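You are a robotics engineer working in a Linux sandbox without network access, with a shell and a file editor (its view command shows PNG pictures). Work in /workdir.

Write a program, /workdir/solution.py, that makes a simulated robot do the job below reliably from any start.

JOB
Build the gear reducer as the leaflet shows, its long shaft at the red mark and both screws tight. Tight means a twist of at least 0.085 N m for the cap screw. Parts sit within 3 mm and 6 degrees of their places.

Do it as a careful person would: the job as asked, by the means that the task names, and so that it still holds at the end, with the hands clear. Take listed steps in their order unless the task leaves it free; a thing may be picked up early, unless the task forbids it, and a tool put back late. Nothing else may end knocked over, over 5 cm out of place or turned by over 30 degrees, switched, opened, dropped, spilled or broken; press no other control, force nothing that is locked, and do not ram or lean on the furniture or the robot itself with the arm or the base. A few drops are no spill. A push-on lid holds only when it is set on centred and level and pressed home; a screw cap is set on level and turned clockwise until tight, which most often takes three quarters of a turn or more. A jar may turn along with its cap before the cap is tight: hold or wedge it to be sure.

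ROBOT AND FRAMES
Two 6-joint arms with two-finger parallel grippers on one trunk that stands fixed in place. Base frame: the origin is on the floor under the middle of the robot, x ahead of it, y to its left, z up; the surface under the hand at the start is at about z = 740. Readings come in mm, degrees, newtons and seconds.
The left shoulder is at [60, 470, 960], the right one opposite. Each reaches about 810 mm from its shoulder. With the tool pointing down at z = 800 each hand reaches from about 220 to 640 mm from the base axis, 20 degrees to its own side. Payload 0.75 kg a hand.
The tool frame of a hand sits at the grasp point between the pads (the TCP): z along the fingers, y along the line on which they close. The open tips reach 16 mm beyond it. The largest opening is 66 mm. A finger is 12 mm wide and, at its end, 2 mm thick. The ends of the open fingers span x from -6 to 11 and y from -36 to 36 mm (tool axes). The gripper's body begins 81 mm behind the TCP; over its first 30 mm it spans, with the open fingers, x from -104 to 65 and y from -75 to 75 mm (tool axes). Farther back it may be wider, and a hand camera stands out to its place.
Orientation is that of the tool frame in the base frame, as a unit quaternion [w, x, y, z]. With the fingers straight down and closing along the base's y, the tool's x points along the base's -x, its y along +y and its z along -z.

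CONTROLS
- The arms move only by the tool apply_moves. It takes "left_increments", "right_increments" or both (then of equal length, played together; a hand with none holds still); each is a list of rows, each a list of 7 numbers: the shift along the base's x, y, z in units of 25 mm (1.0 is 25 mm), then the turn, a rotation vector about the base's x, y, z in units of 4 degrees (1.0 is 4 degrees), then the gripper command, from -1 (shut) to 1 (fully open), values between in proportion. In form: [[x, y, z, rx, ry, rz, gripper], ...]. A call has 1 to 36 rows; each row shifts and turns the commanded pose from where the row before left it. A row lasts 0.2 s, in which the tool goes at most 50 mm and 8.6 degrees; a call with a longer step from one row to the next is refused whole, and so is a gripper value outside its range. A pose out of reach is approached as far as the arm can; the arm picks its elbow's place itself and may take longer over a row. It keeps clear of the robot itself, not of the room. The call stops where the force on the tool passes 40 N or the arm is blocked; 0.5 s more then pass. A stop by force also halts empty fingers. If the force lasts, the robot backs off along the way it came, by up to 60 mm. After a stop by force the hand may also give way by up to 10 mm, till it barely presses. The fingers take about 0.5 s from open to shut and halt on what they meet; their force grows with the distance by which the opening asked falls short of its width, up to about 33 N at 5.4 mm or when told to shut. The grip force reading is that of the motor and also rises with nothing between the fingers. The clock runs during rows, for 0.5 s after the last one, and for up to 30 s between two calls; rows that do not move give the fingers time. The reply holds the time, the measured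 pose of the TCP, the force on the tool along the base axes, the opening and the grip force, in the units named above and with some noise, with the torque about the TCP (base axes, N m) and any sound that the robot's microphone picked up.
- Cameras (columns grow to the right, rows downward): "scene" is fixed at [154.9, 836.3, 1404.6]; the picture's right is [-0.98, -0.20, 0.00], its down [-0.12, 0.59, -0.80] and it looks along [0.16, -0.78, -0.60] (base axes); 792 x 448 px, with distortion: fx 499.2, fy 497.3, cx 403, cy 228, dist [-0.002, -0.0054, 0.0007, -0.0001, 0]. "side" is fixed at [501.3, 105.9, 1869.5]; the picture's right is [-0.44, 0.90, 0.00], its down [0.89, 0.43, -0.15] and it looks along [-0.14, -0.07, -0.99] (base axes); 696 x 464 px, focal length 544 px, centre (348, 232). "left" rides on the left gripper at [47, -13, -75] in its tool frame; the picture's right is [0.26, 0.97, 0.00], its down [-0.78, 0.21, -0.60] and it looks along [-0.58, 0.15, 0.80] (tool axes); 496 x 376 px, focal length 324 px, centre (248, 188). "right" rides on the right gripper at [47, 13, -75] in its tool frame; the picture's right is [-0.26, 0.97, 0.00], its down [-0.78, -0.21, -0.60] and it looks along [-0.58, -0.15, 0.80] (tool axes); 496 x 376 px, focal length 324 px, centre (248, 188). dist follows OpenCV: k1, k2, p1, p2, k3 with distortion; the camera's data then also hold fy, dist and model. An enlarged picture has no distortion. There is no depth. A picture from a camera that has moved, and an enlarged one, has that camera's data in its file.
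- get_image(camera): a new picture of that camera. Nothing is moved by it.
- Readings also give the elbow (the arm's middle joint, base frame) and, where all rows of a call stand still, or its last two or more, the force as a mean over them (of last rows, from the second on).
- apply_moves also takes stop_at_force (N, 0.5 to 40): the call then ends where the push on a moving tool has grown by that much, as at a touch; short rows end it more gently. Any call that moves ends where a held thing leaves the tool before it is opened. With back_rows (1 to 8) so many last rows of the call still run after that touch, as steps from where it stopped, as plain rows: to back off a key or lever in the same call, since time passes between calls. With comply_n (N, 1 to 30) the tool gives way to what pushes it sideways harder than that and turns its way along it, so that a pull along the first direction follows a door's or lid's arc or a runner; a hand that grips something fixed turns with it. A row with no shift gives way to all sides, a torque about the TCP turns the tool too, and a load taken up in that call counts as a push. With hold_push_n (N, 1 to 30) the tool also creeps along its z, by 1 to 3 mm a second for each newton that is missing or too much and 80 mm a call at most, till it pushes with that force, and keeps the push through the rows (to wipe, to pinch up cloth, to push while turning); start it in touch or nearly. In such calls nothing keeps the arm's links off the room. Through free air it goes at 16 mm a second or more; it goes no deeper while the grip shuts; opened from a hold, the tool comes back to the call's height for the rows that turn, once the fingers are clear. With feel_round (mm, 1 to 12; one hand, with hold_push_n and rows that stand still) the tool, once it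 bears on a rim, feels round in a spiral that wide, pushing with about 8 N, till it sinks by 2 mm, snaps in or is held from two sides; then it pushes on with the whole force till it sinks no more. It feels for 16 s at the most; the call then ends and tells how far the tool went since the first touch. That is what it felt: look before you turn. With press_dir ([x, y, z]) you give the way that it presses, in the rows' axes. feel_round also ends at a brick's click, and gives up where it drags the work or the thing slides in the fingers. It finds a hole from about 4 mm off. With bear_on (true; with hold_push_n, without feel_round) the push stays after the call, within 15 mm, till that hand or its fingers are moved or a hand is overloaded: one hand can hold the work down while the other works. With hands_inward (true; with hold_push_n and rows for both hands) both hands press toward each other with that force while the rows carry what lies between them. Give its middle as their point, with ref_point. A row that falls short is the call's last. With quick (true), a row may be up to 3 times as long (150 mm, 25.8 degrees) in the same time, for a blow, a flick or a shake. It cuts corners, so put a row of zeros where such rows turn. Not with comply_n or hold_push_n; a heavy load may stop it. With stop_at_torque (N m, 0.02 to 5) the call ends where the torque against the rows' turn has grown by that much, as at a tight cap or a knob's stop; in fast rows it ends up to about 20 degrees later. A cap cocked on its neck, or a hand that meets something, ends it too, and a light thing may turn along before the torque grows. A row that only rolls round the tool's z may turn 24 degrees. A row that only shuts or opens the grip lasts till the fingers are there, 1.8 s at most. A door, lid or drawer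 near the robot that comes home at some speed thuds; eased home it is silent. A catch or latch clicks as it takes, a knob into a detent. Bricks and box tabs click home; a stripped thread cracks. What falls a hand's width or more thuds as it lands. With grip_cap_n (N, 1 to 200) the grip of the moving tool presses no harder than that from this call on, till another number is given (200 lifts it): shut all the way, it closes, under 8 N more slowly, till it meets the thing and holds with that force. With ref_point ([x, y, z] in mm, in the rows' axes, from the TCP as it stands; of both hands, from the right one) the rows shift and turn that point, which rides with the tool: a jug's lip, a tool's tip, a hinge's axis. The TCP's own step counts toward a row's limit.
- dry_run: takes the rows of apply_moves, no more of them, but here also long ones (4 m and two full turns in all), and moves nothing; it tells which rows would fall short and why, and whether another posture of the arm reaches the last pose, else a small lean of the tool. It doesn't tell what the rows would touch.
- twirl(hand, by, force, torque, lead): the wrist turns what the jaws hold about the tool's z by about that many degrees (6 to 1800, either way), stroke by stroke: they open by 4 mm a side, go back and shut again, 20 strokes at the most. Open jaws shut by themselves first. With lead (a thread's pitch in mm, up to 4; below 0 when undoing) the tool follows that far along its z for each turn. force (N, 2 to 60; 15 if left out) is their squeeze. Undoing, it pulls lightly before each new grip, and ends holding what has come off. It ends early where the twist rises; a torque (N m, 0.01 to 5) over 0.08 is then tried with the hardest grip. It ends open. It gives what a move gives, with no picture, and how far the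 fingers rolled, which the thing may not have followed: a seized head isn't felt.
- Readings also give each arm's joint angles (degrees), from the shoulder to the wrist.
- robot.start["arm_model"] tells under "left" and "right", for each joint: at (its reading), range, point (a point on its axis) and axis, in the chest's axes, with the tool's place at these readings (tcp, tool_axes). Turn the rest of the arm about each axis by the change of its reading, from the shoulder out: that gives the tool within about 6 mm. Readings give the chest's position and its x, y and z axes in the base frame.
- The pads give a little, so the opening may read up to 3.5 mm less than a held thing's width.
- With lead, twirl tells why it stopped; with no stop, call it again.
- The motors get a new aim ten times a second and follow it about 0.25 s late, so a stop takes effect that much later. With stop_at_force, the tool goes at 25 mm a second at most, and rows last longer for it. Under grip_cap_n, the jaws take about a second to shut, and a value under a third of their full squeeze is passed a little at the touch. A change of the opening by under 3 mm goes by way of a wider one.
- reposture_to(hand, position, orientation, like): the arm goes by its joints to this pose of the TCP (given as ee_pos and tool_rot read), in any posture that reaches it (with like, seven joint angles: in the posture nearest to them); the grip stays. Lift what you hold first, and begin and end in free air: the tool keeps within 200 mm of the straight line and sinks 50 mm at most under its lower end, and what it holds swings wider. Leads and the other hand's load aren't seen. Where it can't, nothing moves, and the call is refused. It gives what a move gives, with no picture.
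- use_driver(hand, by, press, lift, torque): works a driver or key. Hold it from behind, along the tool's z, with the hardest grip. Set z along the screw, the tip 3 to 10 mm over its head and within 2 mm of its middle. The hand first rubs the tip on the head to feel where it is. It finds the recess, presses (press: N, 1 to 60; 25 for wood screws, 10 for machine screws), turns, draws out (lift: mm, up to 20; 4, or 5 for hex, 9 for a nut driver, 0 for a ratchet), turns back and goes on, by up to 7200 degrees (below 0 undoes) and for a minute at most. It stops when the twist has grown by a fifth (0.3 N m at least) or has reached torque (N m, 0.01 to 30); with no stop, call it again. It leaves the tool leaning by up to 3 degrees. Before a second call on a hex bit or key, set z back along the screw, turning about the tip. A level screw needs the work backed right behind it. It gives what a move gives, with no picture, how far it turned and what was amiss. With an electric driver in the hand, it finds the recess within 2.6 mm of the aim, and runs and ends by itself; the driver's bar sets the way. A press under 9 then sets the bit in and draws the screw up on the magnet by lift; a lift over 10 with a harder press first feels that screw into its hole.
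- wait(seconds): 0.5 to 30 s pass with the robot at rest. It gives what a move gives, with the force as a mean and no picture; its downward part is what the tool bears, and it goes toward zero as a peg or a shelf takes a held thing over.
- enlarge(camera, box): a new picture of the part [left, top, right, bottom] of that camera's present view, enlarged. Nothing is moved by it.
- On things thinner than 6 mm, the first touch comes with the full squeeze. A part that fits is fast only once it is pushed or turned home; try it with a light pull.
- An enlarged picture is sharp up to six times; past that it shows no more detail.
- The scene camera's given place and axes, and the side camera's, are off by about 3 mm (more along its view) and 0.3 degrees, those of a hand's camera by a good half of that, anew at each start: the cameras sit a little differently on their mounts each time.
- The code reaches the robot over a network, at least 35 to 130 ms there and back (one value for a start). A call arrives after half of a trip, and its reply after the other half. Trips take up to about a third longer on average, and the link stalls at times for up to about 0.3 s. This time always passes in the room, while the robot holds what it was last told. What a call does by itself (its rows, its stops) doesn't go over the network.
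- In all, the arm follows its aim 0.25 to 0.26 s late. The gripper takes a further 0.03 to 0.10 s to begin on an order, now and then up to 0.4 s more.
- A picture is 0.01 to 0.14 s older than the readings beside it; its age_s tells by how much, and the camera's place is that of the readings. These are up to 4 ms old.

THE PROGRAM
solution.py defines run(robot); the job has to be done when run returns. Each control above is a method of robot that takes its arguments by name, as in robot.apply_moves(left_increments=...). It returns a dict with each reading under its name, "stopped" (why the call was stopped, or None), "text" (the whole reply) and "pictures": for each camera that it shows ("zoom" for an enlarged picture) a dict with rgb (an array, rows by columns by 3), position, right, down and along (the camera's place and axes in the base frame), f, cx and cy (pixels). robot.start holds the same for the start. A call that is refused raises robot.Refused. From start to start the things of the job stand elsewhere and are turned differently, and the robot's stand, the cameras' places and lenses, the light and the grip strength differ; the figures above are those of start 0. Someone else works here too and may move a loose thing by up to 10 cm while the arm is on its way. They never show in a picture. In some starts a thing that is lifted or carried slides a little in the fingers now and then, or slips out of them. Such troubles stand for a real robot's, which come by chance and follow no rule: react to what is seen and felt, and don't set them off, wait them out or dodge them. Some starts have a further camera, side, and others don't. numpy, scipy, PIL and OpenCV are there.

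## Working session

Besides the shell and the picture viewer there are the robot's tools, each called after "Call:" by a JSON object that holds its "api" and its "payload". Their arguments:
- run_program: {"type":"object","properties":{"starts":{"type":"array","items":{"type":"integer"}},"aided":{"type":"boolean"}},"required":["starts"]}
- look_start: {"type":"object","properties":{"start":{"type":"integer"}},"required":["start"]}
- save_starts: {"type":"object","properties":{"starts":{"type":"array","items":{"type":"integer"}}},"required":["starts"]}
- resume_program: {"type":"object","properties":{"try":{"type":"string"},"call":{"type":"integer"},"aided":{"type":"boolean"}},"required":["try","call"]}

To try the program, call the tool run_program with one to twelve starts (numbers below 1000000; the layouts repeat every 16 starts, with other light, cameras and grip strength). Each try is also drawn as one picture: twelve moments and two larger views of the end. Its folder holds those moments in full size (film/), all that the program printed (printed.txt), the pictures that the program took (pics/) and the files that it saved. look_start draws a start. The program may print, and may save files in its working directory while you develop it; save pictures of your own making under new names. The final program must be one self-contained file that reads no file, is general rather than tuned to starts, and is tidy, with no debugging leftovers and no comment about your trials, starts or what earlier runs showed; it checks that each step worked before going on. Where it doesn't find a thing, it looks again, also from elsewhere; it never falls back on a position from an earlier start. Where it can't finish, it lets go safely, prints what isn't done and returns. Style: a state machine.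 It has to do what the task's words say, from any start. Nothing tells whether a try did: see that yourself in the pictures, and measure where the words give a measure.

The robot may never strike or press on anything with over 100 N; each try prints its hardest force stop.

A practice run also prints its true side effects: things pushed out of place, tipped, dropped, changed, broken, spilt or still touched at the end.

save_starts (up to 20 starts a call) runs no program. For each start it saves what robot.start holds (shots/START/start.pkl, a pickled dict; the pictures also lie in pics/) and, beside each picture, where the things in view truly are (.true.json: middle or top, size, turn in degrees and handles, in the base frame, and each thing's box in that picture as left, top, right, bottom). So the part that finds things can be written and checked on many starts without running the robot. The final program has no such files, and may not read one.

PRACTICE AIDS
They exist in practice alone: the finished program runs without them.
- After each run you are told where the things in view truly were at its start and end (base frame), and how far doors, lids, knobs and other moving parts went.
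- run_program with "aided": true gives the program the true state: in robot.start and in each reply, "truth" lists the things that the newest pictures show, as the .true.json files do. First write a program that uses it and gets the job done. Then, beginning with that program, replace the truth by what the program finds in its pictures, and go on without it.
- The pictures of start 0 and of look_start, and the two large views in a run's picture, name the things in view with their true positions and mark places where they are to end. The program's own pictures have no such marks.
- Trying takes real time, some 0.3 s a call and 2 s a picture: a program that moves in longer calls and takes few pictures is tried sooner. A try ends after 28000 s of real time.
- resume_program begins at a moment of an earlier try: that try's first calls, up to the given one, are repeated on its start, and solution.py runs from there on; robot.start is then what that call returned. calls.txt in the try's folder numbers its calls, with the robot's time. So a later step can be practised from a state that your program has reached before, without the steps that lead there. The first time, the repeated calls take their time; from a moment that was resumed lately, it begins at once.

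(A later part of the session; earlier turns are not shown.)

```bash
cd /workdir; cat src/40_shapes.py
```

```text
# ---------------------------------------------------------------- the shapes of the things
# Each shape stands on its origin with z up.

def lying(angle, height):
    return pose(rot(1, angle), (0, 0, height))


class Shape:
    name = ""
    period = 0.0     # the turn after which it looks the same; 0 if it is round
    grain = 1.2      # about half the distance between its edges
    height = 0.0
    radius = 0.0     # of its footprint
    solids = ()
    width = 0.0      # between the fingers
    pinch = 0.0      # the height at which it is gripped
    grips = 10       # the steps, in degrees, in which the hand may be turned round it
    fits = 10        # and those in which it may be turned in its place
    mouths = ()      # where other things go into it or over it
    leeway = 0.3     # how far its top may lie off its place once it is seated
    on_shaft = False  # whether it goes over a shaft, which it might pull out when it is lifted again
    bore = None      # a model that tells its turn, where its own edges leave that open
    paint = None     # the colour by which it is first noticed,
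    patch = (0, 0)   # the least and the most area of that colour,
    spot = (0, 0, 0)  # the middle of that area,
    span = 8.0       # and how far off that middle may seem to be
    stands = np.eye(4)  # its usual pose on the table,
    lies = None         # and that of a rod that has fallen over

    def bodies(self):
        return [(np.eye(4), solid) for solid in self.solids]

    def lasting_edges(self, eye):
        """The edges that stay where they are once it is seated, even as shafts turn and lean."""
        return self.edges(eye)

    def turns(self, T):
        """The turns about the vertical at which to try it, resting like T, when nothing is known of its turn."""
        period, radius = (self.period, self.radius) if tilt_of(T) < 45 else (360, max(self.radius, self.height / 2))
        count = int(period / np.degrees(1.8 * self.grain / radius)) + 1
        return (np.arange(count) - count // 2) * period / count


class Base(Shape):
    """The red mark lies at -x."""
    name, period, grain, height, radius = "base", 360.0, 2.5, 92.0, 144.0
    paint, patch, spot, span = "red", (300, 1300), (-116, -32, 15), 12.0
    plate, seats, posts = 14.5, (-60.0, 0.0, 60.0), (-118.0, 118.0)
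    solids = [block(-135, 135, -50, 50, 0, 14.5)] + [cylinder(8, 15, 92, x) for x in posts]
    mouths = [(x, 0, 18) for x in seats] + [(x, 0, 92) for x in posts]

    def edges(self, eye, empty=seats):
        pockets = [contour(eye, rectangle(x - 24.7, x + 24.7, -29.75, 29.75), 15, 18, LIGHTER, 6, True) for x in empty]
        tops = [circle(r, 92, change, 12, x) for x in self.posts for r, change in ((2.7, LIGHTER), (7.85, DARKER))]
        return np.vstack(pockets + tops + [contour(eye, rectangle(-95.4, 95.4, -36.85, 36.85), 15, 18, LIGHTER, 6),
                                           contour(eye, rectangle(-131.1, -101.1, -46, -18), 15.2, 15.2, OFF_RED, 5)])


class Housing(Shape):
    period, radius, pinch, fits, patch, spot = 180.0, 35.0, 12.5, 180, (1200, 4800), (0, 0, 8)
    corners = rectangle(-26.7, 26.7, -21.7, 21.7)  # of the flange, which are rounded

    def __init__(self, paint, change, height, boss):
        self.name, self.paint, self.change, self.height, self.boss = paint + " housing", paint, change, height, boss
        self.width, self.mouths = 2 * boss, [(0, 0, height)]
        self.solids = [prism(rounded(29, 24, 7.7), 0, 4.4), cylinder(boss, 4.4, height)]

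    def edges(self, eye, foot=0.0):
        return np.vstack([contour(eye, rounded(29, 24, 7.7), foot, 4.4, self.change, 3.5),
                          circle(14.58, self.height, ANY), circle(self.boss - 0.82, self.height, ANY)])

    def lasting_edges(self, eye):
        return self.edges(eye, 3.5)


class Bearing(Shape):
    name, grain, height, radius, width, pinch = "bearing", 0.8, 12.0, 13.0, 26.0, 9.5
    paint, patch, spot, span = "red", (60, 480), (0, 0, 12), 6.0
    solids, mouths = [cylinder(13, 0, 12)], [(0, 0, 12)]

    def edges(self, eye):
        return np.vstack([circle(10.85, 12, OFF_RED), circle(7.2, 12, -OFF_RED, 24), circle(12.65, 12, DARKER),
                          circle(5.6, 12, LIGHTER, 20)])


class Shaft(Shape):
    """A round foot, a collar, a hexagon and a round end; the long one has a thinner hexagon on top of that."""
    period, grain, radius, width, pinch, grips = 60.0, 0.8, 8.0, 11.6, 53.0, 60
    paint, patch, spot, span = "odd", (300, 2200), (0, 0, 42), 18.0
    lies, thickness, mouths, leeway = lying(92, 8.6), 11.5, [(0, 0, 80)], 2.5

    def __init__(self, name, collar, height, change):
        self.name, self.collar, self.height, self.change = name + " shaft", collar, height, change
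        self.end = 80.5 if height > 81 else 78.6  # of the round part, below its chamfer
        self.solids = [cylinder(4.8, 2.4, 16), cylinder(8, 16.4, collar), prism(hexagon(11.6), collar, 65), cylinder(4.8, 65, self.end)]
        if height > 81:
            self.solids.append(prism(hexagon(7.2), self.end, height - 2.2))

    def edges(self, eye):
        change, collar, top = self.change, self.collar, self.height - 2.2
        edges = [near_side(eye, circle(4.8, 2.4, change, 16)), flanks(eye, 4.8, 2.4, 16, change, 3),
                 cylinder_outline(eye, 8, 16.4, collar - 0.4, change, 20),
                 near_side(eye, contour(eye, hexagon(11.6), collar, collar, ANY, 2.5)),
                 hexagon_flanks(eye, 11.6, collar, 65, change, 6), contour(eye, hexagon(11.6), 65, 65, ANY, 1.5),
                 near_side(eye, circle(4.8, 67, ANY, 16)), flanks(eye, 4.8, 67, self.end, change, 3), circle(4.8, self.end, ANY, 20)]
        if collar > 20:
            edges += [flanks(eye, 8, 16.4, collar, change, 4), near_side(eye, circle(8, collar - 0.4, ANY, 20))]
        if top > 81:
            edges += [hexagon_flanks(eye, 7.2, 81, top, change, 4), contour(eye, hexagon(7.2), top, top, ANY, 1.5),
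                      near_side(eye, contour(eye, hexagon(7.2), 81, 81, ANY, 1.5))]
        return np.vstack(edges)

    def lasting_edges(self, eye):
        return np.zeros((0, 12))


class Bore(Shape):
    """The hexagonal hole in a gear's hub."""
    period, grain, radius = 60.0, 0.8, 7.0

    def edges(self, eye):
        return contour(eye, hexagon(12.3), Gear.height, Gear.height, LIGHTER, 1.0)


class Gear(Shape):
    grain, height, disc, hub, width, pinch, fits, bore = 0.9, 22.0, 10.0, 14.0, 28.0, 16.5, 60, Bore()
    on_shaft, leeway = True, 1.5

    def __init__(self, name, teeth, paint, patch):
        self.name, self.period, self.radius = name + " gear", 360 / teeth, teeth + 2.0
        self.paint, self.patch, self.spot, self.span = paint, patch, (0, 0, 10), teeth / 3
        tooth = [(-2.5, -2.0), (0, -1.4), (2, -0.55), (2, 0.55), (0, 1.4), (-2.5, 2.0)]
        self.outline = np.array([(teeth + out) * unit(k * self.period + np.degrees(side / teeth))
                                 for k in range(teeth) for out, side in tooth])
        self.solids = [cylinder(teeth + 2.3, 0, self.disc), cylinder(self.hub, self.disc, self.height)]

    def edges(self, eye):
        teeth = contour(eye, self.outline, self.disc, self.disc, ANY, 99)
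        return np.vstack([teeth[np.isin(np.arange(len(teeth)) % 6, (1, 2, 3))], self.lasting_edges(eye)])

    def lasting_edges(self, eye):
        return circle(self.hub - 0.6, self.height, ANY, 40)


class Bar(Shape):
    name, period, grain, height, radius, width, pinch = "bridge bar", 180.0, 2.0, 10.0, 131.0, 28.0, 3.5
    paint, patch, spot, span = "yellow", (50, 300), (0, 0, 10), 7.0
    grips, fits, on_shaft, leeway = 180, 180, True, 2.5
    stands, mouths = shift(z=11), [(x, 0, 10) for x in Base.posts]
    solids = [block(-130, 130, -14, 14, 0, 10)]

    def edges(self, eye):
        outline = rectangle(-130, 130, -14, 14)
        return np.vstack([contour(eye, outline, 0, 10, ANY, 4), near_side(eye, contour(eye, outline, 10, 10, ANY, 6))]
                         + [circle(7, 10, OFF_YELLOW, 16, x) for x in Base.seats]
                         + [circle(3.3, 10, ANY, 16, x) for x in Base.posts])

    def lasting_edges(self, eye):
        return np.zeros((0, 12))


class Screw(Shape):
    name, grain, radius, shank, height, width, pinch = "screw", 0.8, 5.0, 36.0, 42.0, 9.7, 39.0
    paint, patch, spot = "odd", (100, 650), (0, 0, 24)
    lies, thickness = lying(86.8, 2.8), 6.5
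    solids = [cylinder(2.9, 0.5, shank), cylinder(4.8, shank, height)]

    def edges(self, eye):
        return np.vstack([cylinder_outline(eye, 4.83, self.shank + 0.2, self.height - 0.5, LIGHTER, 24),
                          flanks(eye, 4.83, self.shank, self.height - 0.5, LIGHTER, 3), circle(3.3, self.height, LIGHTER, 16),
                          cylinder_outline(eye, 2.8, 2.0, self.shank, LIGHTER, 12), flanks(eye, 2.8, 2, self.shank, LIGHTER, 10)])


class Wheel(Shape):
    name, height, radius, width, pinch, on_shaft = "hand wheel", 22.0, 21.0, 42.0, 14.5, True
    paint, patch, spot = "green", (800, 2800), (0, 0, 17)
    solids = [cylinder(9, 0, 10), cylinder(21, 10, 22)]

    def edges(self, eye):
        return np.vstack([cylinder_outline(eye, 20.9, 10.2, 20.3, OFF_GREEN, 48), circle(18.8, 22, ANY, 24)])


class Rack(Shape):
    """The wooden stand of the shafts."""
    name, period, grain, height, radius = "rack", 360.0, 3.0, 22.0, 128.0
    paint, patch, spot, span = "yellow", (9000, 32000), (0, -30, 14), 36.0
    solids = ([block(-90, 90, -25, 25, 0, 22), block(-90, 90, -92, -25, 0, 6)]
              + [cylinder(radius, 6, top, x, -66) for x in Base.seats for radius, top in ((8, 10), (4.5, 22))])

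    def edges(self, eye):
        return np.vstack([contour(eye, rectangle(-90, 90, -25, 25), 22, 22, ANY, 8),
                          contour(eye, rectangle(-90, 90, -92, -25), 6, 6, ANY, 8)])


class ToolBlock(Shape):
    """The metal stand of the screws, with the screwdriver in it."""
    name, period, grain, height, radius = "tool block", 360.0, 2.5, 130.0, 110.0
    paint, patch, spot, span = "orange", (500, 5500), (43, 0, 95), 18.0
    solids = [block(-65, 65, -29, 29, 0, 30), cylinder(18, 30, 132, 43)]

    def edges(self, eye):
        outline = rectangle(-65, 65, -29, 29)
        return np.vstack([contour(eye, outline, 30, 30, ANY, 6), contour(eye, outline, 0, 30, ANY, 12)]
                         + [contour(eye, polygon(4.9, 12) + [x, 0], 40, 46, LIGHTER) for x in (-43, -9)])


class Sticks(Shape):
    """What the bridge bar lies on at first."""
    name, height, radius = "sticks", 12.0, 100.0
    solids = [block(x - 6, x + 6, -32, 32, 0, 12) for x in (-88, 88)]


class Assembly(Base):
    """The base with the things that sit on it; their poses count from the base."""
    grain = 1.5

    def __init__(self):
        self.things = []

    def bodies(self):
        return super().bodies() + [body for thing in self.things for body in thing.bodies()]

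    def edges(self, eye):
        seated = [moved(thing.pose, thing.shape.lasting_edges(carry(inv(thing.pose), [eye])[0])) for thing in self.things]
        empty = [x for x in self.seats if all(abs(thing.pose[0, 3] - x) > 15 for thing in self.things)]
        return np.vstack([super().edges(eye, empty)] + seated + [flanks(eye, 8, 30, 88, ANY, 8, x) for x in self.posts])

    def mouth(self, along, level):
        """The mouth at that place that is nearest to the level, and the thing that it belongs to (None for the base)."""
        mouths = [(np.array(point, float), None) for point in self.mouths]
        mouths += [(carry(thing.pose, [point])[0], thing) for thing in self.things for point in thing.shape.mouths]
        return min(mouths, key=lambda mouth: abs(mouth[0][2] - level) + 1000 * (abs(mouth[0][0] - along) > 15))

    def seat(self, thing, T, level):
        """Enters a seated thing's measured pose, as far as its leeway allows; gives the shift that is left over."""
        top, places = carry(T, [[0, 0, thing.shape.height]])[0, :2], np.array(self.seats + self.posts)
        off = top - [places[np.abs(places - top[0]).argmin()], 0]
        excess = off * max(0, 1 - thing.shape.leeway / (norm(off) + 1e-9))
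        thing.pose = upright([*(top - excess), level], 90 if isinstance(thing.shape, Housing) else yaw_of(T))
        return excess

    def partner(self, step):
        """The gear with which that of the step has to mesh, or None."""
        return next((thing for thing in self.things if step.shape is LARGE_GEAR and thing.shape is SMALL_GEAR
                     and abs(thing.pose[2, 3] - step.place[2, 3]) < 9), None)


class Thing:
    def __init__(self, shape, T):
        self.shape, self.pose = shape, T

    def bodies(self):
        return [(self.pose @ T, solid) for T, solid in self.shape.bodies()]


BASE, BEARING, BAR, SCREW, WHEEL = Base(), Bearing(), Bar(), Screw(), Wheel()
RACK, TOOL_BLOCK, STICKS = Rack(), ToolBlock(), Sticks()
BLUE_HOUSING, GREEN_HOUSING = Housing("blue", OFF_BLUE, 22.75, 18.6), Housing("green", OFF_GREEN, 19.65, 20.5)
LONG_SHAFT, SHORT_SHAFT = Shaft("long", 19.0, 98.0, ANY), Shaft("short", 19.0, 81.0, LIGHTER)
STEPPED_SHAFT = Shaft("stepped", 41.0, 81.0, OFF_YELLOW)
SMALL_GEAR, LARGE_GEAR = Gear("small", 20, "red", (700, 2800)), Gear("large", 40, "yellow", (3000, 8500))
COMES_WITH = {  # what is found along with a shape, and where
    RACK: [(shape, upright([x, 0, 6], 30)) for shape, x in zip((STEPPED_SHAFT, LONG_SHAFT, SHORT_SHAFT), Base.seats)],
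    TOOL_BLOCK: [(SCREW, shift(x, 0, 4)) for x in (-43, -9)],
    BAR: [(STICKS, shift(z=-12))]}


# ---------------------------------------------------------------- the hand, in the tool frame

PINCH = np.array([3.0, 0.0, 14.0])  # where the fingers, which lean inward, meet a thing
FINGER = np.array([  # z, x from, x to, and inner and outer face counted from the tip's inner face
    [16, -2, 8, 0, 1.5], [0, -8, 13, 1, 7], [-20, -15, 19, 3, 15], [-35, -21, 25, 4, 23], [-50, -26, 32, 5.5, 27],
    [-72, -18, 22, 6, 27]])
PALM = np.array([(-18, 23, -75, 75, -104, -72), (43, 67, -25, 25, -93, -69), (-104, -35, -23, 23, -125, -81),
                 (-36, 36, -24, 24, -200, -100)])  # boxes: the rail, the camera, the drive and the wrist
FINGER_SOLIDS = [Solid([[x, side * y, z] for z, *row in FINGER for x in row[:2] for y in row[2:]]) for side in (-1, 1)]


class Fingers(Shape):
    """The outline of the open fingers as the hand's own camera sees it."""
    period, grain = 360.0, 2.0

    def edges(self, eye):
        left = np.vstack([segment([7, 32.77, 16], [-1.47, 32.77, 16], [0, -1, 1], LIGHTER, 8),
                          segment([-1.47, 32.77, 16], [-14.21, 36.24, -20], [-1, 0, 0], LIGHTER, 12),
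                          segment([8.06, 35.66, 16], [13.49, 46.28, -10], [1, 0, 0], LIGHTER, 12)])
        return np.vstack([left, left * ([1, -1, 1] * 3 + [1, 1, 1])])


def finger_bodies(tool, opening):
    return [(tool @ shift(y=side * opening / 2), solid) for side, solid in zip((-1, 1), FINGER_SOLIDS)]


def box_points(x0, x1, y0, y1, z0, z1, step):
    axes = [np.linspace(a, b, int(np.ceil((b - a) / step)) + 1) for a, b in ((x0, x1), (y0, y1), (z0, z1))]
    points = np.stack(np.meshgrid(*axes), -1).reshape(-1, 3)
    return points[((points == [x0, y0, z0]) | (points == [x1, y1, z1])).any(1)]


@lru_cache(16)
def hand_points(opening, tips=True):
    """Points spread over the hand's surface."""
    points = [box_points(*box, 15) for box in PALM]
    points = [box[box[:, 2] >= box[:, 2].max() - 70] for box in points]
    for z in np.arange(16 if tips else 8, -72, -8):
        x0, x1, inner, outer = (np.interp(-z, -FINGER[:, 0], column) for column in FINGER.T[1:])
        ring = box_points(x0, x1, inner + opening / 2, outer + opening / 2, z, z, 12)
        points += [ring, ring * [1, -1, 1]]
    return np.vstack(points)
```

```bash
cd /workdir; ls; ls tries 2>/dev/null | tail -3; cat dev/st.py; cat dev/lg.sh; cat dev/rp.py; python3 dev/st.py 024
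```

```text
__pycache__
dev
pics
runs
shots
solution.py
src
start0
"""st.py RUN : per start, for each insertion: dips (d), swings (s), corners (c), final height, and troubles"""
import re,glob,sys
for f in sorted(glob.glob(f'/workdir/runs/{sys.argv[1]}_*/log.txt')):
    out=[];n=dict(d=0,s=0,c=0);name='';t=0;last=0
    for l in open(f):
        w=l.split()
        if not w: continue
        if w[0]=='--':
            t=float(w[-3]);name=''.join(x[:2] for x in w[3:-4])
            if w[1]=='set_down': out.append('~')
            if w[1]=='reach_screw': out.append(f'\n   T@{t:.0f}')
        if w[0]=='dip': n['d']+=1
        if w[0]=='swung': n['s']+=1
        if w[0]=='cornered': n['c']+=1
        if w[0]=='stroke': out.append('.' if 'None' in l else '!')
        if w[0]=='inserted':
            h=float(l.replace(']',' ').split()[-1]);out.append(f" {name}:{''.join(f'{k}{v}' for k,v in n.items() if v)}({h:.0f})");n=dict(d=0,s=0,c=0)
        if w[0]=='!!!!':
            m=re.sub(r'the (\w+ )?(housing|bearing|shaft|gear|bar|screw|wheel|hand) ','',l[5:].strip());m=re.sub(r'^\w+\(|["\')]','',m)
            if out and out[-1].startswith(f' <{m[:14]}'): out[-1]+='+'
            else: out.append(f' <{m[:14]}>')
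    print(f.split('start')[1].split('/')[0],f't={t:.0f}',''.join(out))
#!/bin/bash
# lg.sh start from,to  -> compact log
f=$(ls -d /workdir/runs/*_start$1 | tail -1)/log.txt
sed -n "${2:-1,\$}p" $f | grep -v 'calib\|^-- \(approach\|grasp\|present\|line_up\|insert\|release\|check\|plan\|lift\|recover\|stroke\)' | sed 's/stopped in row [0-9]* ([a-z]* hand): //; s/; the commanded pose is now the measured one//; s/-0\. /0 /g; s/-0\.]/0]/g; s/\([0-9]\)\.\([] ,]\)/\1\2/g; s/\([0-9]\)\.0\([], )]\)/\1\2/g; s/^ *//; s/out of reach, approached as far as the arm can/REACH/; s/ \[p\([0-9]*\)\]/ p\1/' | cut -c1-${3:-170}
"""replay helpers: state(run, picture number) -> bench, arm, view, snap"""
exec(open('/workdir/dev/lib.py').read())
import functools
SHAPES={s.name:s for s in list(globals().values()) if isinstance(s,Shape)}
def folder(run): return sorted(glob.glob('/workdir/runs/'+str(run).replace(':','*_start') if ':' in str(run) else f'/workdir/runs/*_start{run}'))[-1]
@functools.lru_cache(40)
def log(run): return pickle.load(open(folder(run)+'/log.pkl','rb'))
def text(run): return [l.rstrip() for l in open(folder(run)+'/log.txt') if 'joints allow' not in l or '|' in l]
def picture(run,n):
    F=sorted([f for f in glob.glob(f'{folder(run)}/pics/*.png') if '/000_' not in f],key=lambda f:int(f.split('/')[-1].split('_')[0]));N=list(log(run)['snaps']);assert len(F)==len(N),(len(F),len(N));f=F[N.index(n)];d=json.load(open(f[:-4]+'.json'));d['rgb']=cv2.imread(f)[:,:,::-1].copy();return d
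@functools.lru_cache(40)
def start_of(n): return pickle.load(open(f'/workdir/shots/{n%16}/start.pkl','rb'))
class FakeRobot:
    def __init__(s,n): s.start=start_of(n)
def state(run,n):
    S=log(run)['snaps'][n];b=Bench(FakeRobot(int(folder(run).split('start')[-1])));arm=b.arms[S['side']=='right'];arm.errors,arm.mount=S['errors'],S['mount']
    b.table=S['table'];b.reducer.pose=S['base'].copy();b.things=[b.reducer if k=='base' else Thing(SHAPES[k],T.copy()) for k,T in S['things']];b.reducer.shape.things=[Thing(SHAPES[k],T.copy()) for k,T in S['seated']]
    pic=picture(run,n);tool=arm.at(arm.inverse(camera_pose(pic)@inv(arm.mount)));arm.opening=lambda:S['opening'];arm.tool=lambda:tool;arm.load=SHAPES.get(S['load']);arm.in_hand=S['in_hand']
    v=b.view_from(arm,tool,pic);b.look=lambda *a,**k:b.view_from(arm,tool,pic);return b,arm,v,S
def truth(S,word=''):
    T=S['truth'] or [];T=T['things'] if isinstance(T,dict) else T;return [t for t in T if word in t['name']]
VERB=[1]
def say(*a):
    if VERB[0]: print(*[round(float(x),2) if isinstance(x,(float,np.floating)) else x for x in a])
SHOWN=[]
def show(tag,v,*items): SHOWN.append((tag,v,items));return ''
snapshot=truth_near=lambda *a:''
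def draw(run,n,plain=False,s=1.0):
    b,arm,v,S=state(run,n);im=cv2.resize((255*(v.rgb/255)**.8).astype(np.uint8),None,fx=s,fy=s,interpolation=cv2.INTER_CUBIC);tags=''
    for tag,items in S.get('shown',[]):
        tags+=' '+tag
        for name,asm,T in [] if plain else items:
            m=b.reducer.shape if asm else SHAPES[name];others=(arm.held().bodies() if arm.load else []) if asm else [] if tag not in('check','inspect') else b.reducer.bodies()
            im=overlay(v,m,T,others,s,im)
    cv2.putText(im,f'{run} p{n}{tags}',(4,im.shape[0]-8),0,.55,(255,255,0),2);return im
176 t=1173  blho:c1(1) grho:c1(1) <slipped from t> <isnt where it > blho:c1(-0) be:d2(3) be:d2(4) <hangs 4 mm abo> be:d6(1) be:d2(4) losh:d1(2) shsh:d1(2) stsh:d1(1) smge:d3(-0) lage:d3(2) smge:d2(1) lage:d3(1) brba:d3(1)~ <isnt where it >
177 t=802  blho:c6(9) <hangs 9 mm abo> <cant be seated>~ blho:c1(0)~ grho:c1(4) <hangs 3 mm abo> <cant be seated>~ grho:c6(13) <hangs 13 mm ab> <cant be seated>~ <there is no ro> <cant be seated>~ <there is no ro> <cant be seated>~ <there is no ro> <cant be seated>~ <there is no ro> <cant be seated>~ <there is no ro> <cant be seated>~ <there is no ro>
178 t=1153  blho:c1(1) grho:c1(-0) blho:c2(0) be:d3(4) be:d3(2) be:d1(4) losh:d1(2) shsh:d1(4) stsh:d1(3)~ smge:d3(-0) lage:d3(-0) smge:d2(-1) lage:d3(0)
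179 t=1153  <was stopped on>+ <slipped from t> blho:c2(1)~ <was stopped on> <slipped from t> grho:c1(-0)~ <cant be seated>~ <was stopped on> <slipped from t> <cant be seated>~ blho:c1(-0) be:d1(5) be:d1(2)~ be:d1(3) losh:d1(1) shsh:d1(1)~ stsh:d1(1)~ smge:d3s1(-0)
180 t=1186  <slipped from t> blho:c1(1) <slipped from t> <not found: gre>++++++++
181 t=775  <not found: bri> blho:c1(0)~ <slipped from t> grho:c2(-0) <doesnt sit in > grho:c1(1) <slipped from t> <cant be reache>+++++++++++++
182 t=1146  blho:c1(0)~ grho:c1(-0)~ blho:c1(0) be:d12(9) <hangs 9 mm abo> <cant be seated>~ be:d2(6)~ be:d6(4)~ be:d1(2) losh:d1(1)~ shsh:d1(-1)~ stsh:d1(3) smge:d3(2) lage:d3(1) smge:d2(2) lage:d3(2) <met something >+++++ brba:d4(3)
184 t=1192  blho:c1(-0) grho:c1(0) blho:c1(-0) be:d1(4) be:d1(2) be:d2(5) losh:d1(3) shsh:d2(1) stsh:d1(2)~ smge:d4s2(-1) lage:d3(0) smge:d3(1) lage:d3(0) brba:d3(1)~ <isnt where it > <has moved> sc:d2(0) <doesnt sit in > <isnt where it >~ <isnt where it > <has moved> sc:d3(-2) <doesnt sit in > <isnt where it > <has moved> sc:d4(10) <doesnt sit in >
186 t=1213  blho:c1(0) grho:c1(0) blho:c1(-0) be:d4(3) <isnt where it > be:d2(1) be:d2(5) losh:d1(1) shsh:d1(3) stsh:d1(2)~ smge:d3(-0)~ lage:d3(1)~ smge:d2(-0) lage:d3s2(2) brba:d4(2)~ sc:d2(2) sc:d12(32) <hangs 32 mm ab> sc:d2(1)
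   T@1071.......!!
187 t=1167  <cant be seated>~ <cant be seated>~ blho:c1(0)~ grho:c1(0)~ <isnt where it >~ blho:c1(-1) be:d4(3) be:d2(4)~ be:d2(4) <doesnt sit in > be:d2(4) losh:d1(1) shsh:d4(2)~ stsh:d1(1) smge:d3(-0) lage:d5(-0) smge:d2(1) lage:d3(0) brba:d3(1) sc:d2(3)
188 t=1152  blho:c1(1) grho:c1(1) blho:c1(0)~ be:d5(2) be:d1(2) be:d1(4)~ losh:d1(1) shsh:d1(-0) stsh:d1(2) smge:d3s1(1) lage:d4(-1) smge:d2(-1) lage:d7s5(0) <met something > brba:d7(1) sc:d2(-3) sc:d5(2)
   T@1006........!!
189 t=1200  blho:c1(-0) grho:c1(0) blho:c1(-0) be:d1(2) be:d3(2) be:d1(3) losh:d1(1) shsh:d1(4) stsh:d2(2) smge:d3(0) lage:d3(-0) smge:d2(1) lage:d4(1) brba:d3(1)~ sc:d3(5) sc:d2(2)
   T@882........!!
   T@1026........!.!
```

```bash
cd /workdir; cat src/30_edges.py
```

```text
# ---------------------------------------------------------------- fitting edge models to pictures
# An edge sample is a row of twelve numbers: point, tangent, outward direction, and the change of colour
# that is expected on going outward (zeros for any change).

ANY, LIGHTER, DARKER = np.zeros(3), np.full(3, 0.577), np.full(3, -0.577)
OFF_RED, OFF_GREEN = np.array([-0.82, 0.41, 0.41]), np.array([0.75, -0.65, -0.1])
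OFF_BLUE, OFF_YELLOW = np.array([0.5, 0.3, -0.8]), np.array([-0.55, -0.25, 0.8])
PAINTS = {"red": (-20, 11, 0.25), "orange": (11, 28, 0.55), "yellow": (28, 62, 0.22), "green": (120, 180, 0.18),
          "blue": (212, 262, 0.15)}  # hue from, hue to, least saturation


def samples(points, tangents, outward, change):
    return np.hstack(np.broadcast_arrays(np.asarray(points, float), tangents, outward, change))


def segment(a, b, outward, change, count):
    a, b = np.asarray(a, float), np.asarray(b, float)
    share = (np.arange(count)[:, None] + 1) / (count + 1)
    return samples(a + (b - a) * share, (b - a) / norm(b - a), outward, change)


def circle(radius, z, change, count=32, x=0.0, y=0.0):
    out = np.c_[unit(np.arange(count) * 360 / count), np.zeros(count)]
    return samples(radius * out + [x, y, z], np.cross([0, 0, 1], out), out, change)


def flanks(eye, radius, z0, z1, change, count=8, x=0.0, y=0.0):
    """The two straight outlines of a cylinder."""
    toward = eye[:2] - [x, y]
    heading = np.degrees(np.arctan2(toward[1], toward[0]))
    spread = np.degrees(np.arccos(min(radius / max(norm(toward), 1e-6), 1)))
    return np.vstack([segment([*(radius * out + [x, y]), z0], [*(radius * out + [x, y]), z1], [*out, 0], change, count)
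                      for out in unit([heading - spread, heading + spread])])


def contour(eye, outline, z0, z1, change, step=5.0, hole=False):
    """The outline of an upright prism or hole: its foot where the wall faces the eye, elsewhere its top."""
    side = np.roll(outline, -1, axis=0) - outline
    length = norm(side, axis=1)
    counts = np.ceil(length / step).astype(int)
    index = np.repeat(np.arange(len(outline)), counts)
    share = (np.arange(len(index)) - np.repeat(np.cumsum(counts) - counts, counts) + 1) / (counts[index] + 1)
    points, along = outline[index] + side[index] * share[:, None], (side / length[:, None])[index]
    out = along[:, ::-1] * ([-1, 1] if hole else [1, -1])
    z = np.where(((eye[:2] - points) * out).sum(1) > 0, z0, z1)
    return samples(np.c_[points, z], np.c_[along, 0 * z], np.c_[out, 0 * z], change)


def cylinder_outline(eye, radius, z0, z1, change, count=32):
    return contour(eye, polygon(radius / np.cos(np.pi / count), count), z0, z1, change, 99)


def near_side(eye, edges):
    return edges[((eye - edges[:, :3]) * edges[:, 6:9]).sum(1) > 0]


def hexagon(across_flats):
    return polygon(across_flats / np.sqrt(3), 6)


def hexagon_flanks(eye, across_flats, z0, z1, change, count):
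    """The two straight outlines of a hexagonal bar."""
    corners = hexagon(across_flats)
    sight = corners - eye[:2]
    across = np.array([eye[1], -eye[0]]) / max(norm(eye[:2]), 1e-6)
    aside = sight @ across / norm(sight, axis=1)
    return np.vstack([segment([*corners[k], z0], [*corners[k], z1], [*(sign * across), 0], change, count)
                      for k, sign in ((aside.argmin(), -1), (aside.argmax(), 1))])


def moved(T, edges):
    return np.hstack([carry(T, edges[:, :3]), edges[:, 3:6] @ T[:3, :3].T, edges[:, 6:9] @ T[:3, :3].T, edges[:, 9:]])


def unhidden(points, eye, bodies, margin):
    """Which points are in plain view; bodies are pairs of a pose and a solid."""
    seen = np.ones(len(points), bool)
    for T, solid in bodies:
        back = inv(T)
        seen &= ~solid.hides(carry(back, points), carry(back, [eye])[0], margin)
    return seen


class View:
    """A picture with its camera's pose and the bodies that may stand in its way."""

    def __init__(self, picture, T, screens=()):
        self.T, self.screens = T, list(screens)
        self.rgb = picture["rgb"]
        self.focal, self.centre = picture["f"], np.array([picture["cx"], picture["cy"]]) - 0.5
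        self.size = np.array(self.rgb.shape[1::-1])

    @cached_property
    def smooth(self):
        return cv2.GaussianBlur(self.rgb.astype(np.float32), (0, 0), 0.7)

    def project(self, points):
        """Pixels of points given in the camera's frame."""
        return points[..., :2] / np.maximum(points[..., 2:], 1e-3) * self.focal + self.centre

    def pixels(self, points):
        return self.project(carry(inv(self.T), points))

    def inside(self, pixels, border=3):
        return ((pixels > border) & (pixels < self.size - 1 - border)).all(-1)

    def rays(self, pixels):
        pixels = np.asarray(pixels, float)
        return np.concatenate([(pixels - self.centre) / self.focal, np.ones(pixels.shape[:-1] + (1,))], -1) @ self.T[:3, :3].T

    def on_level(self, pixels, z):
        rays = self.rays(pixels)
        return self.T[:3, 3] + rays * (z - self.T[2, 3]) / np.minimum(rays[..., 2:], -1e-6)

    def colours(self, pixels):
        pixels = pixels.astype(np.float32)
        return cv2.remap(self.smooth, pixels[..., 0], pixels[..., 1], cv2.INTER_LINEAR, borderMode=cv2.BORDER_REPLICATE)

    def patches(self, level):
        """The coloured parts of the picture, and those that stand out from the table: area on the level, paint, middle."""
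        _, saturation, value = cv2.split(cv2.cvtColor(self.smooth, cv2.COLOR_RGB2HSV))
        grey = np.median(self.smooth[(saturation < 0.3) & (value >= np.percentile(value, 45))].reshape(-1, 3), 0)
        hue, saturation, value = cv2.split(cv2.cvtColor(self.smooth / (grey + 1), cv2.COLOR_RGB2HSV))
        for paint, (low, high, least) in PAINTS.items():
            yield from self.areas(paint, ((hue - low) % 360 < high - low) & (saturation > least) & (value > 0.3), level)
        odd = np.abs(self.smooth - cv2.medianBlur(self.rgb, 45)).max(-1) > 0.13 * grey.mean()
        yield from self.areas("odd", cv2.morphologyEx(odd.astype(np.uint8), cv2.MORPH_CLOSE, np.ones((5, 5))), level)

    def areas(self, paint, mask, level):
        _, _, sizes, middles = cv2.connectedComponentsWithStats(mask.astype(np.uint8))
        for size, middle in zip(sizes[1:, -1], middles[1:]):
            corner, *sides = self.on_level(middle + [[0, 0], [1, 0], [0, 1]], level)
            yield size * norm(np.cross(*(sides - corner))), paint, middle

    def rods(self, level, width, length):
        """Where something straight and narrow seems to lie on the level, the clearest first: point and direction."""
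        line, half = np.arange(-330, 331, width / 6), int(0.9 * length / width)
        middle, plane = self.on_level(self.centre * [1, 0.8], level), np.stack(np.meshgrid(line, line), -1)
        found, given = [], []
        for direction in np.arange(0, 180, 10):
            points = middle + plane @ rot(2, direction)[:, :2].T
            pixels = self.pixels(points)
            strips = cv2.blur(np.log(self.colours(pixels) + 20), (2 * half + 1, 1))
            edges = cv2.dilate(norm(np.subtract(*beside(strips, 1, 0)), axis=-1) * self.inside(pixels), np.ones((3, 1)))
            pairs = np.minimum(*beside(edges, 3, 0))
            score = np.minimum(*beside(pairs, half, 1)) - 0.6 * np.maximum(*beside(pairs, 4 * half, 1))
            peaks = (score == cv2.dilate(score, np.ones((9, 4 * half)))) & (score > 0.07)
            found += [(value, point, direction) for value, point in zip(score[peaks], points[peaks])]
        for _, point, direction in sorted(found, key=lambda entry: -entry[0]):
            if all(norm(point - other) > length / 3 for other in given):
                given.append(point)
                yield point, direction

    def normals(self, T, edges):
        """Pixels and outward pixel directions of the edges of a model whose pose in the camera's frame is T."""
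        pixels = self.project(carry(T, edges[:, :3]))
        along, out = (self.project(carry(T, edges[:, :3] + 0.05 * edges[:, k:k + 3])) - pixels for k in (3, 6))
        normal = along[..., ::-1] * [-1, 1] / (norm(along, axis=-1, keepdims=True) + 1e-12)
        return pixels, normal * np.where((normal * out).sum(-1, keepdims=True) < 0, -1, 1)

    def search(self, T, edges, reach, breadth):
        """Looks across each edge, along strips so many pixels long and broad; gives the pixels found, normals and contrasts."""
        pixels, normal = self.normals(T, edges)
        offsets = np.arange(-np.ceil(reach) - 1.5, np.ceil(reach) + 1.6, 0.5)
        across = pixels[:, None] + normal[:, None] * offsets[:, None]
        along = (normal[:, ::-1] * [1, -1])[:, None]
        profile = np.mean([self.colours(across + along * k) for k in np.linspace(-0.5, 0.5, 5) * breadth], 0)
        strength, offsets = contrast(profile[:, 3:] - profile[:, :-3], edges[:, None, 9:]), offsets[2:-1] - 0.25
        left, middle, right = strength[:, :-2], strength[:, 1:-1], strength[:, 2:]
        peaks = np.where((middle >= left) & (middle >= right), np.sqrt(np.maximum(middle, 0)), 0)
        best = np.arange(len(edges)), np.argmax(peaks * np.exp(-0.5 * (offsets[1:-1] / reach) ** 2), 1)
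        fraction = 0.5 * (left - right)[best] / np.minimum((left - 2 * middle + right)[best], -1e-6)
        offset = offsets[1:-1][best[1]] + 0.5 * np.clip(fraction, -1, 1)
        return pixels + normal * offset[:, None], normal, peaks[best] ** 2


def beside(picture, steps, axis):
    return np.roll(picture, steps, axis), np.roll(picture, -steps, axis)


def contrast(step, change):
    return np.where(change.any(-1), (step * change).sum(-1), norm(step, axis=-1) * 0.8)


class Match:
    """A model laid over a picture. Quality is the part of its edges in view that were found, share the part of all."""

    def __init__(self, T, quality=0.0, count=0, share=0.0, information=None):
        self.pose, self.quality, self.count, self.share, self.information = T, quality, count, share, information

    def weights(self, slack):
        """Weights for a miss from this pose, allowing for some slack in the model."""
        return inv(np.linalg.cholesky(inv(self.information + 1e-4 * np.eye(6)) + np.diag(slack) ** 2))


def own_edges(model, eye):
    edges = model.edges(eye)
    return edges[unhidden(edges[:, :3], eye, model.bodies(), -0.45)]


def visible_edges(view, model, T, others):
    edges = own_edges(model, carry(inv(T), [view.T[:3, 3]])[0])
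    points = carry(T, edges[:, :3])
    return edges[view.inside(view.pixels(points)) & unhidden(points, view.T[:3, 3], view.screens + others, 0.8)]


def slide(view, model, T, span, others):
    """Slides the model over the table, by up to span, to where its edges meet most contrast; gives score and pose."""
    edges = visible_edges(view, model, T, others)
    if len(edges) < 10:
        return 0.0, T
    edges = edges[np.linspace(0, len(edges) - 1, min(len(edges), 100)).astype(int)]
    local = inv(view.T) @ T
    points, (_, normal) = carry(local, edges[:, :3]), view.normals(local, edges)
    scale = view.focal / points[:, 2].mean()
    step = max(min(span / 8, model.grain), 1.2 / scale, span / 25)
    line = np.arange(-np.ceil(span / step), np.ceil(span / step) + 1) * step
    shifts = np.column_stack(grid(line, line, [0.0]))
    pixels = view.project(points + (shifts @ view.T[:3, :3])[:, None])
    across = normal * max(1.5, 0.7 * step * scale)
    found = contrast(view.colours(pixels + across) - view.colours(pixels - across), edges[:, 9:])
    scores = np.sqrt(np.clip(found, 0, 60)).mean(1) - 0.3 * (norm(shifts, axis=1) / max(span, step)) ** 2
    return scores.max() * min(1, len(edges) / 40) ** 0.5, pose(p=shifts[scores.argmax()]) @ T


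def refine(view, model, T, guess, spread, others, pivot):
    """Draws the model's edges onto those of the picture; spread says how far it may lie from the guess."""
    centre = shift(z=pivot)
    prior = np.diag(1 / np.where([1, 1, model.period, 1, 1, 1], spread, 0.01) ** 2)
    for stage, reach in enumerate((1.6, 1.6, 1.0, 0.6, 0.4, 0.4)):
        if stage in (0, 2):
            edges = visible_edges(view, model, T, others)
        if len(edges) < 10:
            return Match(T)
        scale = view.focal / carry(inv(view.T) @ T, edges[:, :3])[:, 2].mean()
        reach = max(reach * model.grain * scale, 5 * reach)
        noise = np.hypot(0.45, 0.1 * scale)
        found, normal, strength = view.search(inv(view.T) @ T, edges, reach, max(2, 0.8 * scale))
        for _ in range(4):
            local = inv(view.T) @ T
            points = carry(local, edges[:, :3])
            miss = ((found - view.project(points)) * normal).sum(1)
            pull = np.c_[normal, -(normal * points[:, :2]).sum(1) / points[:, 2]] * view.focal / points[:, 2:] @ local[:3, :3]
            slopes = np.c_[np.radians(np.cross(edges[:, :3] - centre[:3, 3], pull)), pull]
            weight = np.clip(strength / 12, 0, 1) / (1 + (miss / max(noise, reach / 3)) ** 2) / noise ** 2
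            information = (slopes.T * weight) @ slopes * min(1, 40 / len(edges))
            step = np.linalg.solve(information + prior, (slopes.T * weight) @ miss * min(1, 40 / len(edges))
                                   - prior @ to_twist(inv(guess @ centre) @ T @ centre))
            T = T @ centre @ from_twist(step) @ inv(centre)
    good = (np.abs(miss) < 2 * noise) & (strength > 5)
    return Match(T, good.mean(), good.sum(), good.sum() / len(own_edges(model, carry(inv(T), [view.T[:3, 3]])[0])), information)


def fit(view, model, guesses, spread, span=0.0, others=(), pivot=0.0):
    """The best match of the model near the guess, or near any of several."""
    others = list(others)
    starts = [slide(view, model, guess, span, others) + (guess,) for guess in np.reshape(guesses, (-1, 4, 4))]
    starts.sort(key=lambda start: -start[0])
    return max((refine(view, model, T, guess, spread, others, pivot) for _, T, guess in starts[:3]),
               key=lambda match: match.quality * np.sqrt(match.count))
```

```bash
cd /workdir; for n in 184; do f=$(ls -d runs/024_start$n)/log.txt; k=$(grep -n "===== leg screw" $f | head -1 | cut -d: -f1); dev/lg.sh $n $k,\$ 150 | grep -v "^base\|^part" | head -90; done
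```

```text
===== leg screw right 8.8 pitch 15 140 [627.8 -202.1 743.7] [325 50]
inspect screw 0.84 42 [0 -0.1 0 -3.2 -3.5 0.4] -103.42 p520 []
grasp [0.5 -0.3 -0.2 -1.4 -1.8 -1.1] 8.5
-- set_down r screw t 804.8 call 527
held 0.82 42 [-1.3 3 0 0.7 -0.6 1.4] 8.5 p530
held 0.82 42 [0 0 0 0 0 0.1] 8.5 p533
stood [0.2 0.1 0.3 -1 -0.1 4.2]
inspect screw 0.3 21 [1 2 0 5.7 8.9 -0.2] -79.72 p541 []
inspect screw 0.41 29 [-0.3 0.1 0 6 8.4 0.2] -79.72 p543 []
!!!! Lost("the screw isn't where it was")
-- take_stock r screw t 830.8 call 543
identify small gear 0.45 0.44 0.2 0.19 [471.8 151 744.2] -8.87 1.71 p547
identify screw 0.82 0.77 0.93 0.93 [333.9 46 733.5] 29.49 75.77 p548
stock []
===== leg screw left 11.02 pitch 70 0 [329.9 44.2 742.4] False
inspect screw 0.45 28 [1.2 2.2 30 1.8 1.6 2.3] 59.02 p551 []
inspect screw 0.88 63 [1.8 8.4 30.6 0.1 0.9 2.5] 60.57 p553 []
!!!! 'the screw has moved'
===== leg screw left 16.17 pitch 75 330 [331.6 46 742.5] False
inspect screw 0.47 29 [0.1 -2.6 0 0.8 0.5 0.2] 59.36 p555 []
inspect screw 0.89 64 [-0.1 0 29.6 -0.1 0.3 0.6] 90.23 p557 []
grasp [0 0.1 -0.1 -0.1 0.6 -0.2] 8.7
held 0.74 34 [-22.6 -16 0.5 -0.5 0.7 -0.4] 8.7 p567
held 0.77 36 [1.2 1.2 0 -0.8 1.3 0.4] 8.7 p575
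dip 0 29.5 [0 0] [0.2 0 -0.1 -0.3 1.1 31.2] [-0.2 -0.2 0 0.2 -0.6 25.9] [0.7 1.6 2.4]
dip 0 19.5 [0 0] [0 0.1 0 1.1 -0.1 23.2] [-0.2 -0.5 0.1 2.7 0.1 17.6] [1.1 -0.1 2.6]
more [-0.1 -0.6 0 3.2 0.1 12.9] [1.7 0.8 1.4]
down [-0.3 -0.5 0.1 2.9 -0.3 6.7] [1.2 0.1 2.8]
down [-0.3 -0.3 0.1 2.3 -0.1 0.3] [-0.5 0.6 2.6]
held 0.4 10 [-0.4 -0.7 0 -1 -1.6 0.8] 8.7 p588
inserted [-0.3 -0.3 0.1 2.3 -0.1 0.3]
seated 0 0 | 0.34 17 [-0.6 0.7 0 -0.6 0.4 -0.3] | 0.35 25 [0.8 0.6 0 -0.1 1.7 31.6] p592 []
seated 0.77 57 | 0.3 14 [0.5 -0.1 0 -0.2 -1.6 0.1] | 0.55 29 [16.9 -14 -0.4 10.9 8.6 0.5] p594 []
seated 0.88 56 | 0.21 10 [1 0.9 0 1.2 -1.9 0.1] | 0.22 14 [4.4 20.6 0 -14.5 0.6 6.3] p596 []
seated 0.82 54 | 0.23 11 [-0.4 0.8 0 1.4 -1 0.4] | 0.27 16 [1.5 15.4 0.3 -10.7 0.3 3.8] p598 []
!!!! Setback("the screw doesn't sit in its place")
===== leg screw left 2.67 pitch -5 50 [515.7 157.7 812.8] False
inspect screw 0.43 20 [6.3 1.9 -0.1 -2.9 -0.5 17.4] -23.85 p602 []
inspect screw 0.39 18 [0.6 -0.2 0 0.4 0 -0.6] -24.79 p604 []
!!!! Lost("the screw isn't where it was")
-- take_stock l screw t 948.4 call 604
identify screw 0.74 0.74 0.36 0.36 [535.7 138.3 789.9] 139.5 77.1 p608
identify screw 0.7 0.46 0.9 0.33 [507 284.1 787.6] 90.37 89.56 p609
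identify screw 0.53 0.53 0.4 0.4 [493.9 141.8 797 ] -179.79 94.94 p610
identify screw 0.51 0.63 0.39 0.39 [447.3 128.6 756.3] 112.46 99.42 p611
identify screw 0.67 0.66 0.62 0.62 [499.7 422.9 799.7] 62.25 127.82 p612
identify screw 0.47 0.51 0.33 0.33 [492.6 175.4 752.5] -148.5 105.48 p613
identify small gear 0.48 0.48 0.21 0.21 [467.7 149.7 738 ] -0.71 3.11 p616
identify screw 0.65 0.65 0.51 0.51 [528.6 139.1 802.3] 109.52 78.15 p617
identify screw 0.59 0.59 0.47 0.47 [513.5 459.3 770.2] -103.22 62.28 p618
identify screw 0.65 0.64 0.68 0.68 [499 370.6 801.2] 61.48 128.98 p619
identify screw 0.6 0.6 0.42 0.43 [502.7 423.2 792.7] -51.19 105.18 p620
identify screw 0.81 0.38 0.83 0.29 [504.1 325.5 791.9] -86.1 97.08 p621
identify screw 0.63 0.63 0.55 0.55 [499.5 400.3 799.6] 87.02 129.75 p622
identify screw 0.65 0.65 0.53 0.53 [508.4 182.6 823.7] -70.23 103.79 p625
identify screw 0.65 0.9 0.5 0.5 [514.7 321.6 771.6] -52 133.86 p626
identify screw 1 0.37 0.79 0.31 [508.7 368.8 783.3] 92.66 86.38 p627
identify screw 0.71 0.71 0.58 0.58 [503.3 354.3 795 ] 89.4 129.99 p628
identify screw 0.71 0.71 0.63 0.63 [503.7 312.8 795 ] 52.73 134.14 p629
identify screw 0.42 0.43 0.23 0.23 [225.7 168.8 735.8] -0.05 4.03 p632
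identify screw 0.75 0.72 0.66 0.69 [463.4 132.4 717.1] 76.37 106.51 p633
identify screw 0.63 0.63 0.39 0.39 [449.7 51.8 775.3] -68.42 125.26 p634
identify screw 0.6 0.67 0.38 0.38 [563.1 326.3 741.9] -150.97 38.04 p635
identify screw 0.44 0.44 0.48 0.48 [509.6 304.8 773.2] 78.97 105.71 p636
identify screw 0.76 0.76 0.73 0.73 [453.6 75.6 728.6] -82.52 111.24 p637
stock []
===== leg screw right 10.61 pitch 30 70 [619.9 -235.2 743.7] [325 75]
inspect screw 0.82 41 [0 0.1 0 -4.4 -1.5 1 ] -103.42 p640 []
grasp [-0.1 0 0 0.1 0.2 0 ] 9.5
-- set_down r screw t 986.8 call 645
held 0.87 52 [0.7 -1.7 0 -0.6 -1.7 0.9] 9.5 p648
held 0.88 53 [0 0 0 0 0 0] 9.5 p651
stood [0.6 -0.6 0 2.4 2 4.2]
inspect screw 0.28 19 [0.3 2.4 0 2.5 -2.2 0.2] 9.96 p659 []
inspect screw 0.27 19 [-0.6 -0.4 0 -4.2 12.3 -0.3] 9.95 p661 []
!!!! Lost("the screw isn't where it was")
-- take_stock r screw t 1012.9 call 661
identify small gear 0.46 0.45 0.3 0.3 [462 150.9 744.3] -18.32 4.58 p665
identify screw 0.48 0.48 0.17 0.17 [199.8 -9.7 735.4] 0 0.18 p666
identify screw 0.86 0.86 0.78 0.78 [334.4 72 742.8] 72.41 98.5 p667
stock []
===== leg screw left 13.72 pitch 60 0 [331.1 69.7 750.7] False
inspect screw 0.9 65 [-4.1 -14.7 -0.2 9.2 -1.8 5.1] 76.43 p670 []
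!!!! 'the screw has moved'
===== leg screw left 10.11 pitch 50 0 [334.1 73 742.5] False
inspect screw 0.9 65 [0 -0.2 0 1.6 0.2 -0.7] 76.44 p672 []
grasp [-0.1 0.2 -0.3 1.1 0.4 0 ] 8.7
held 0.66 31 [-0.4 -1.3 0 -1.1 -0.1 0.4] 8.7 p681
held 0.77 33 [0.5 -1.1 0 3.6 0.3 -2.7] 8.7 p685
dip 0 29.5 [0 0] [-0.2 0.2 -0.1 -0.8 -0.8 33.6] [-0.8 -0.1 -0.2 -0.2 -4.8 31.9] [-2.6 -0.2 8.7]
```

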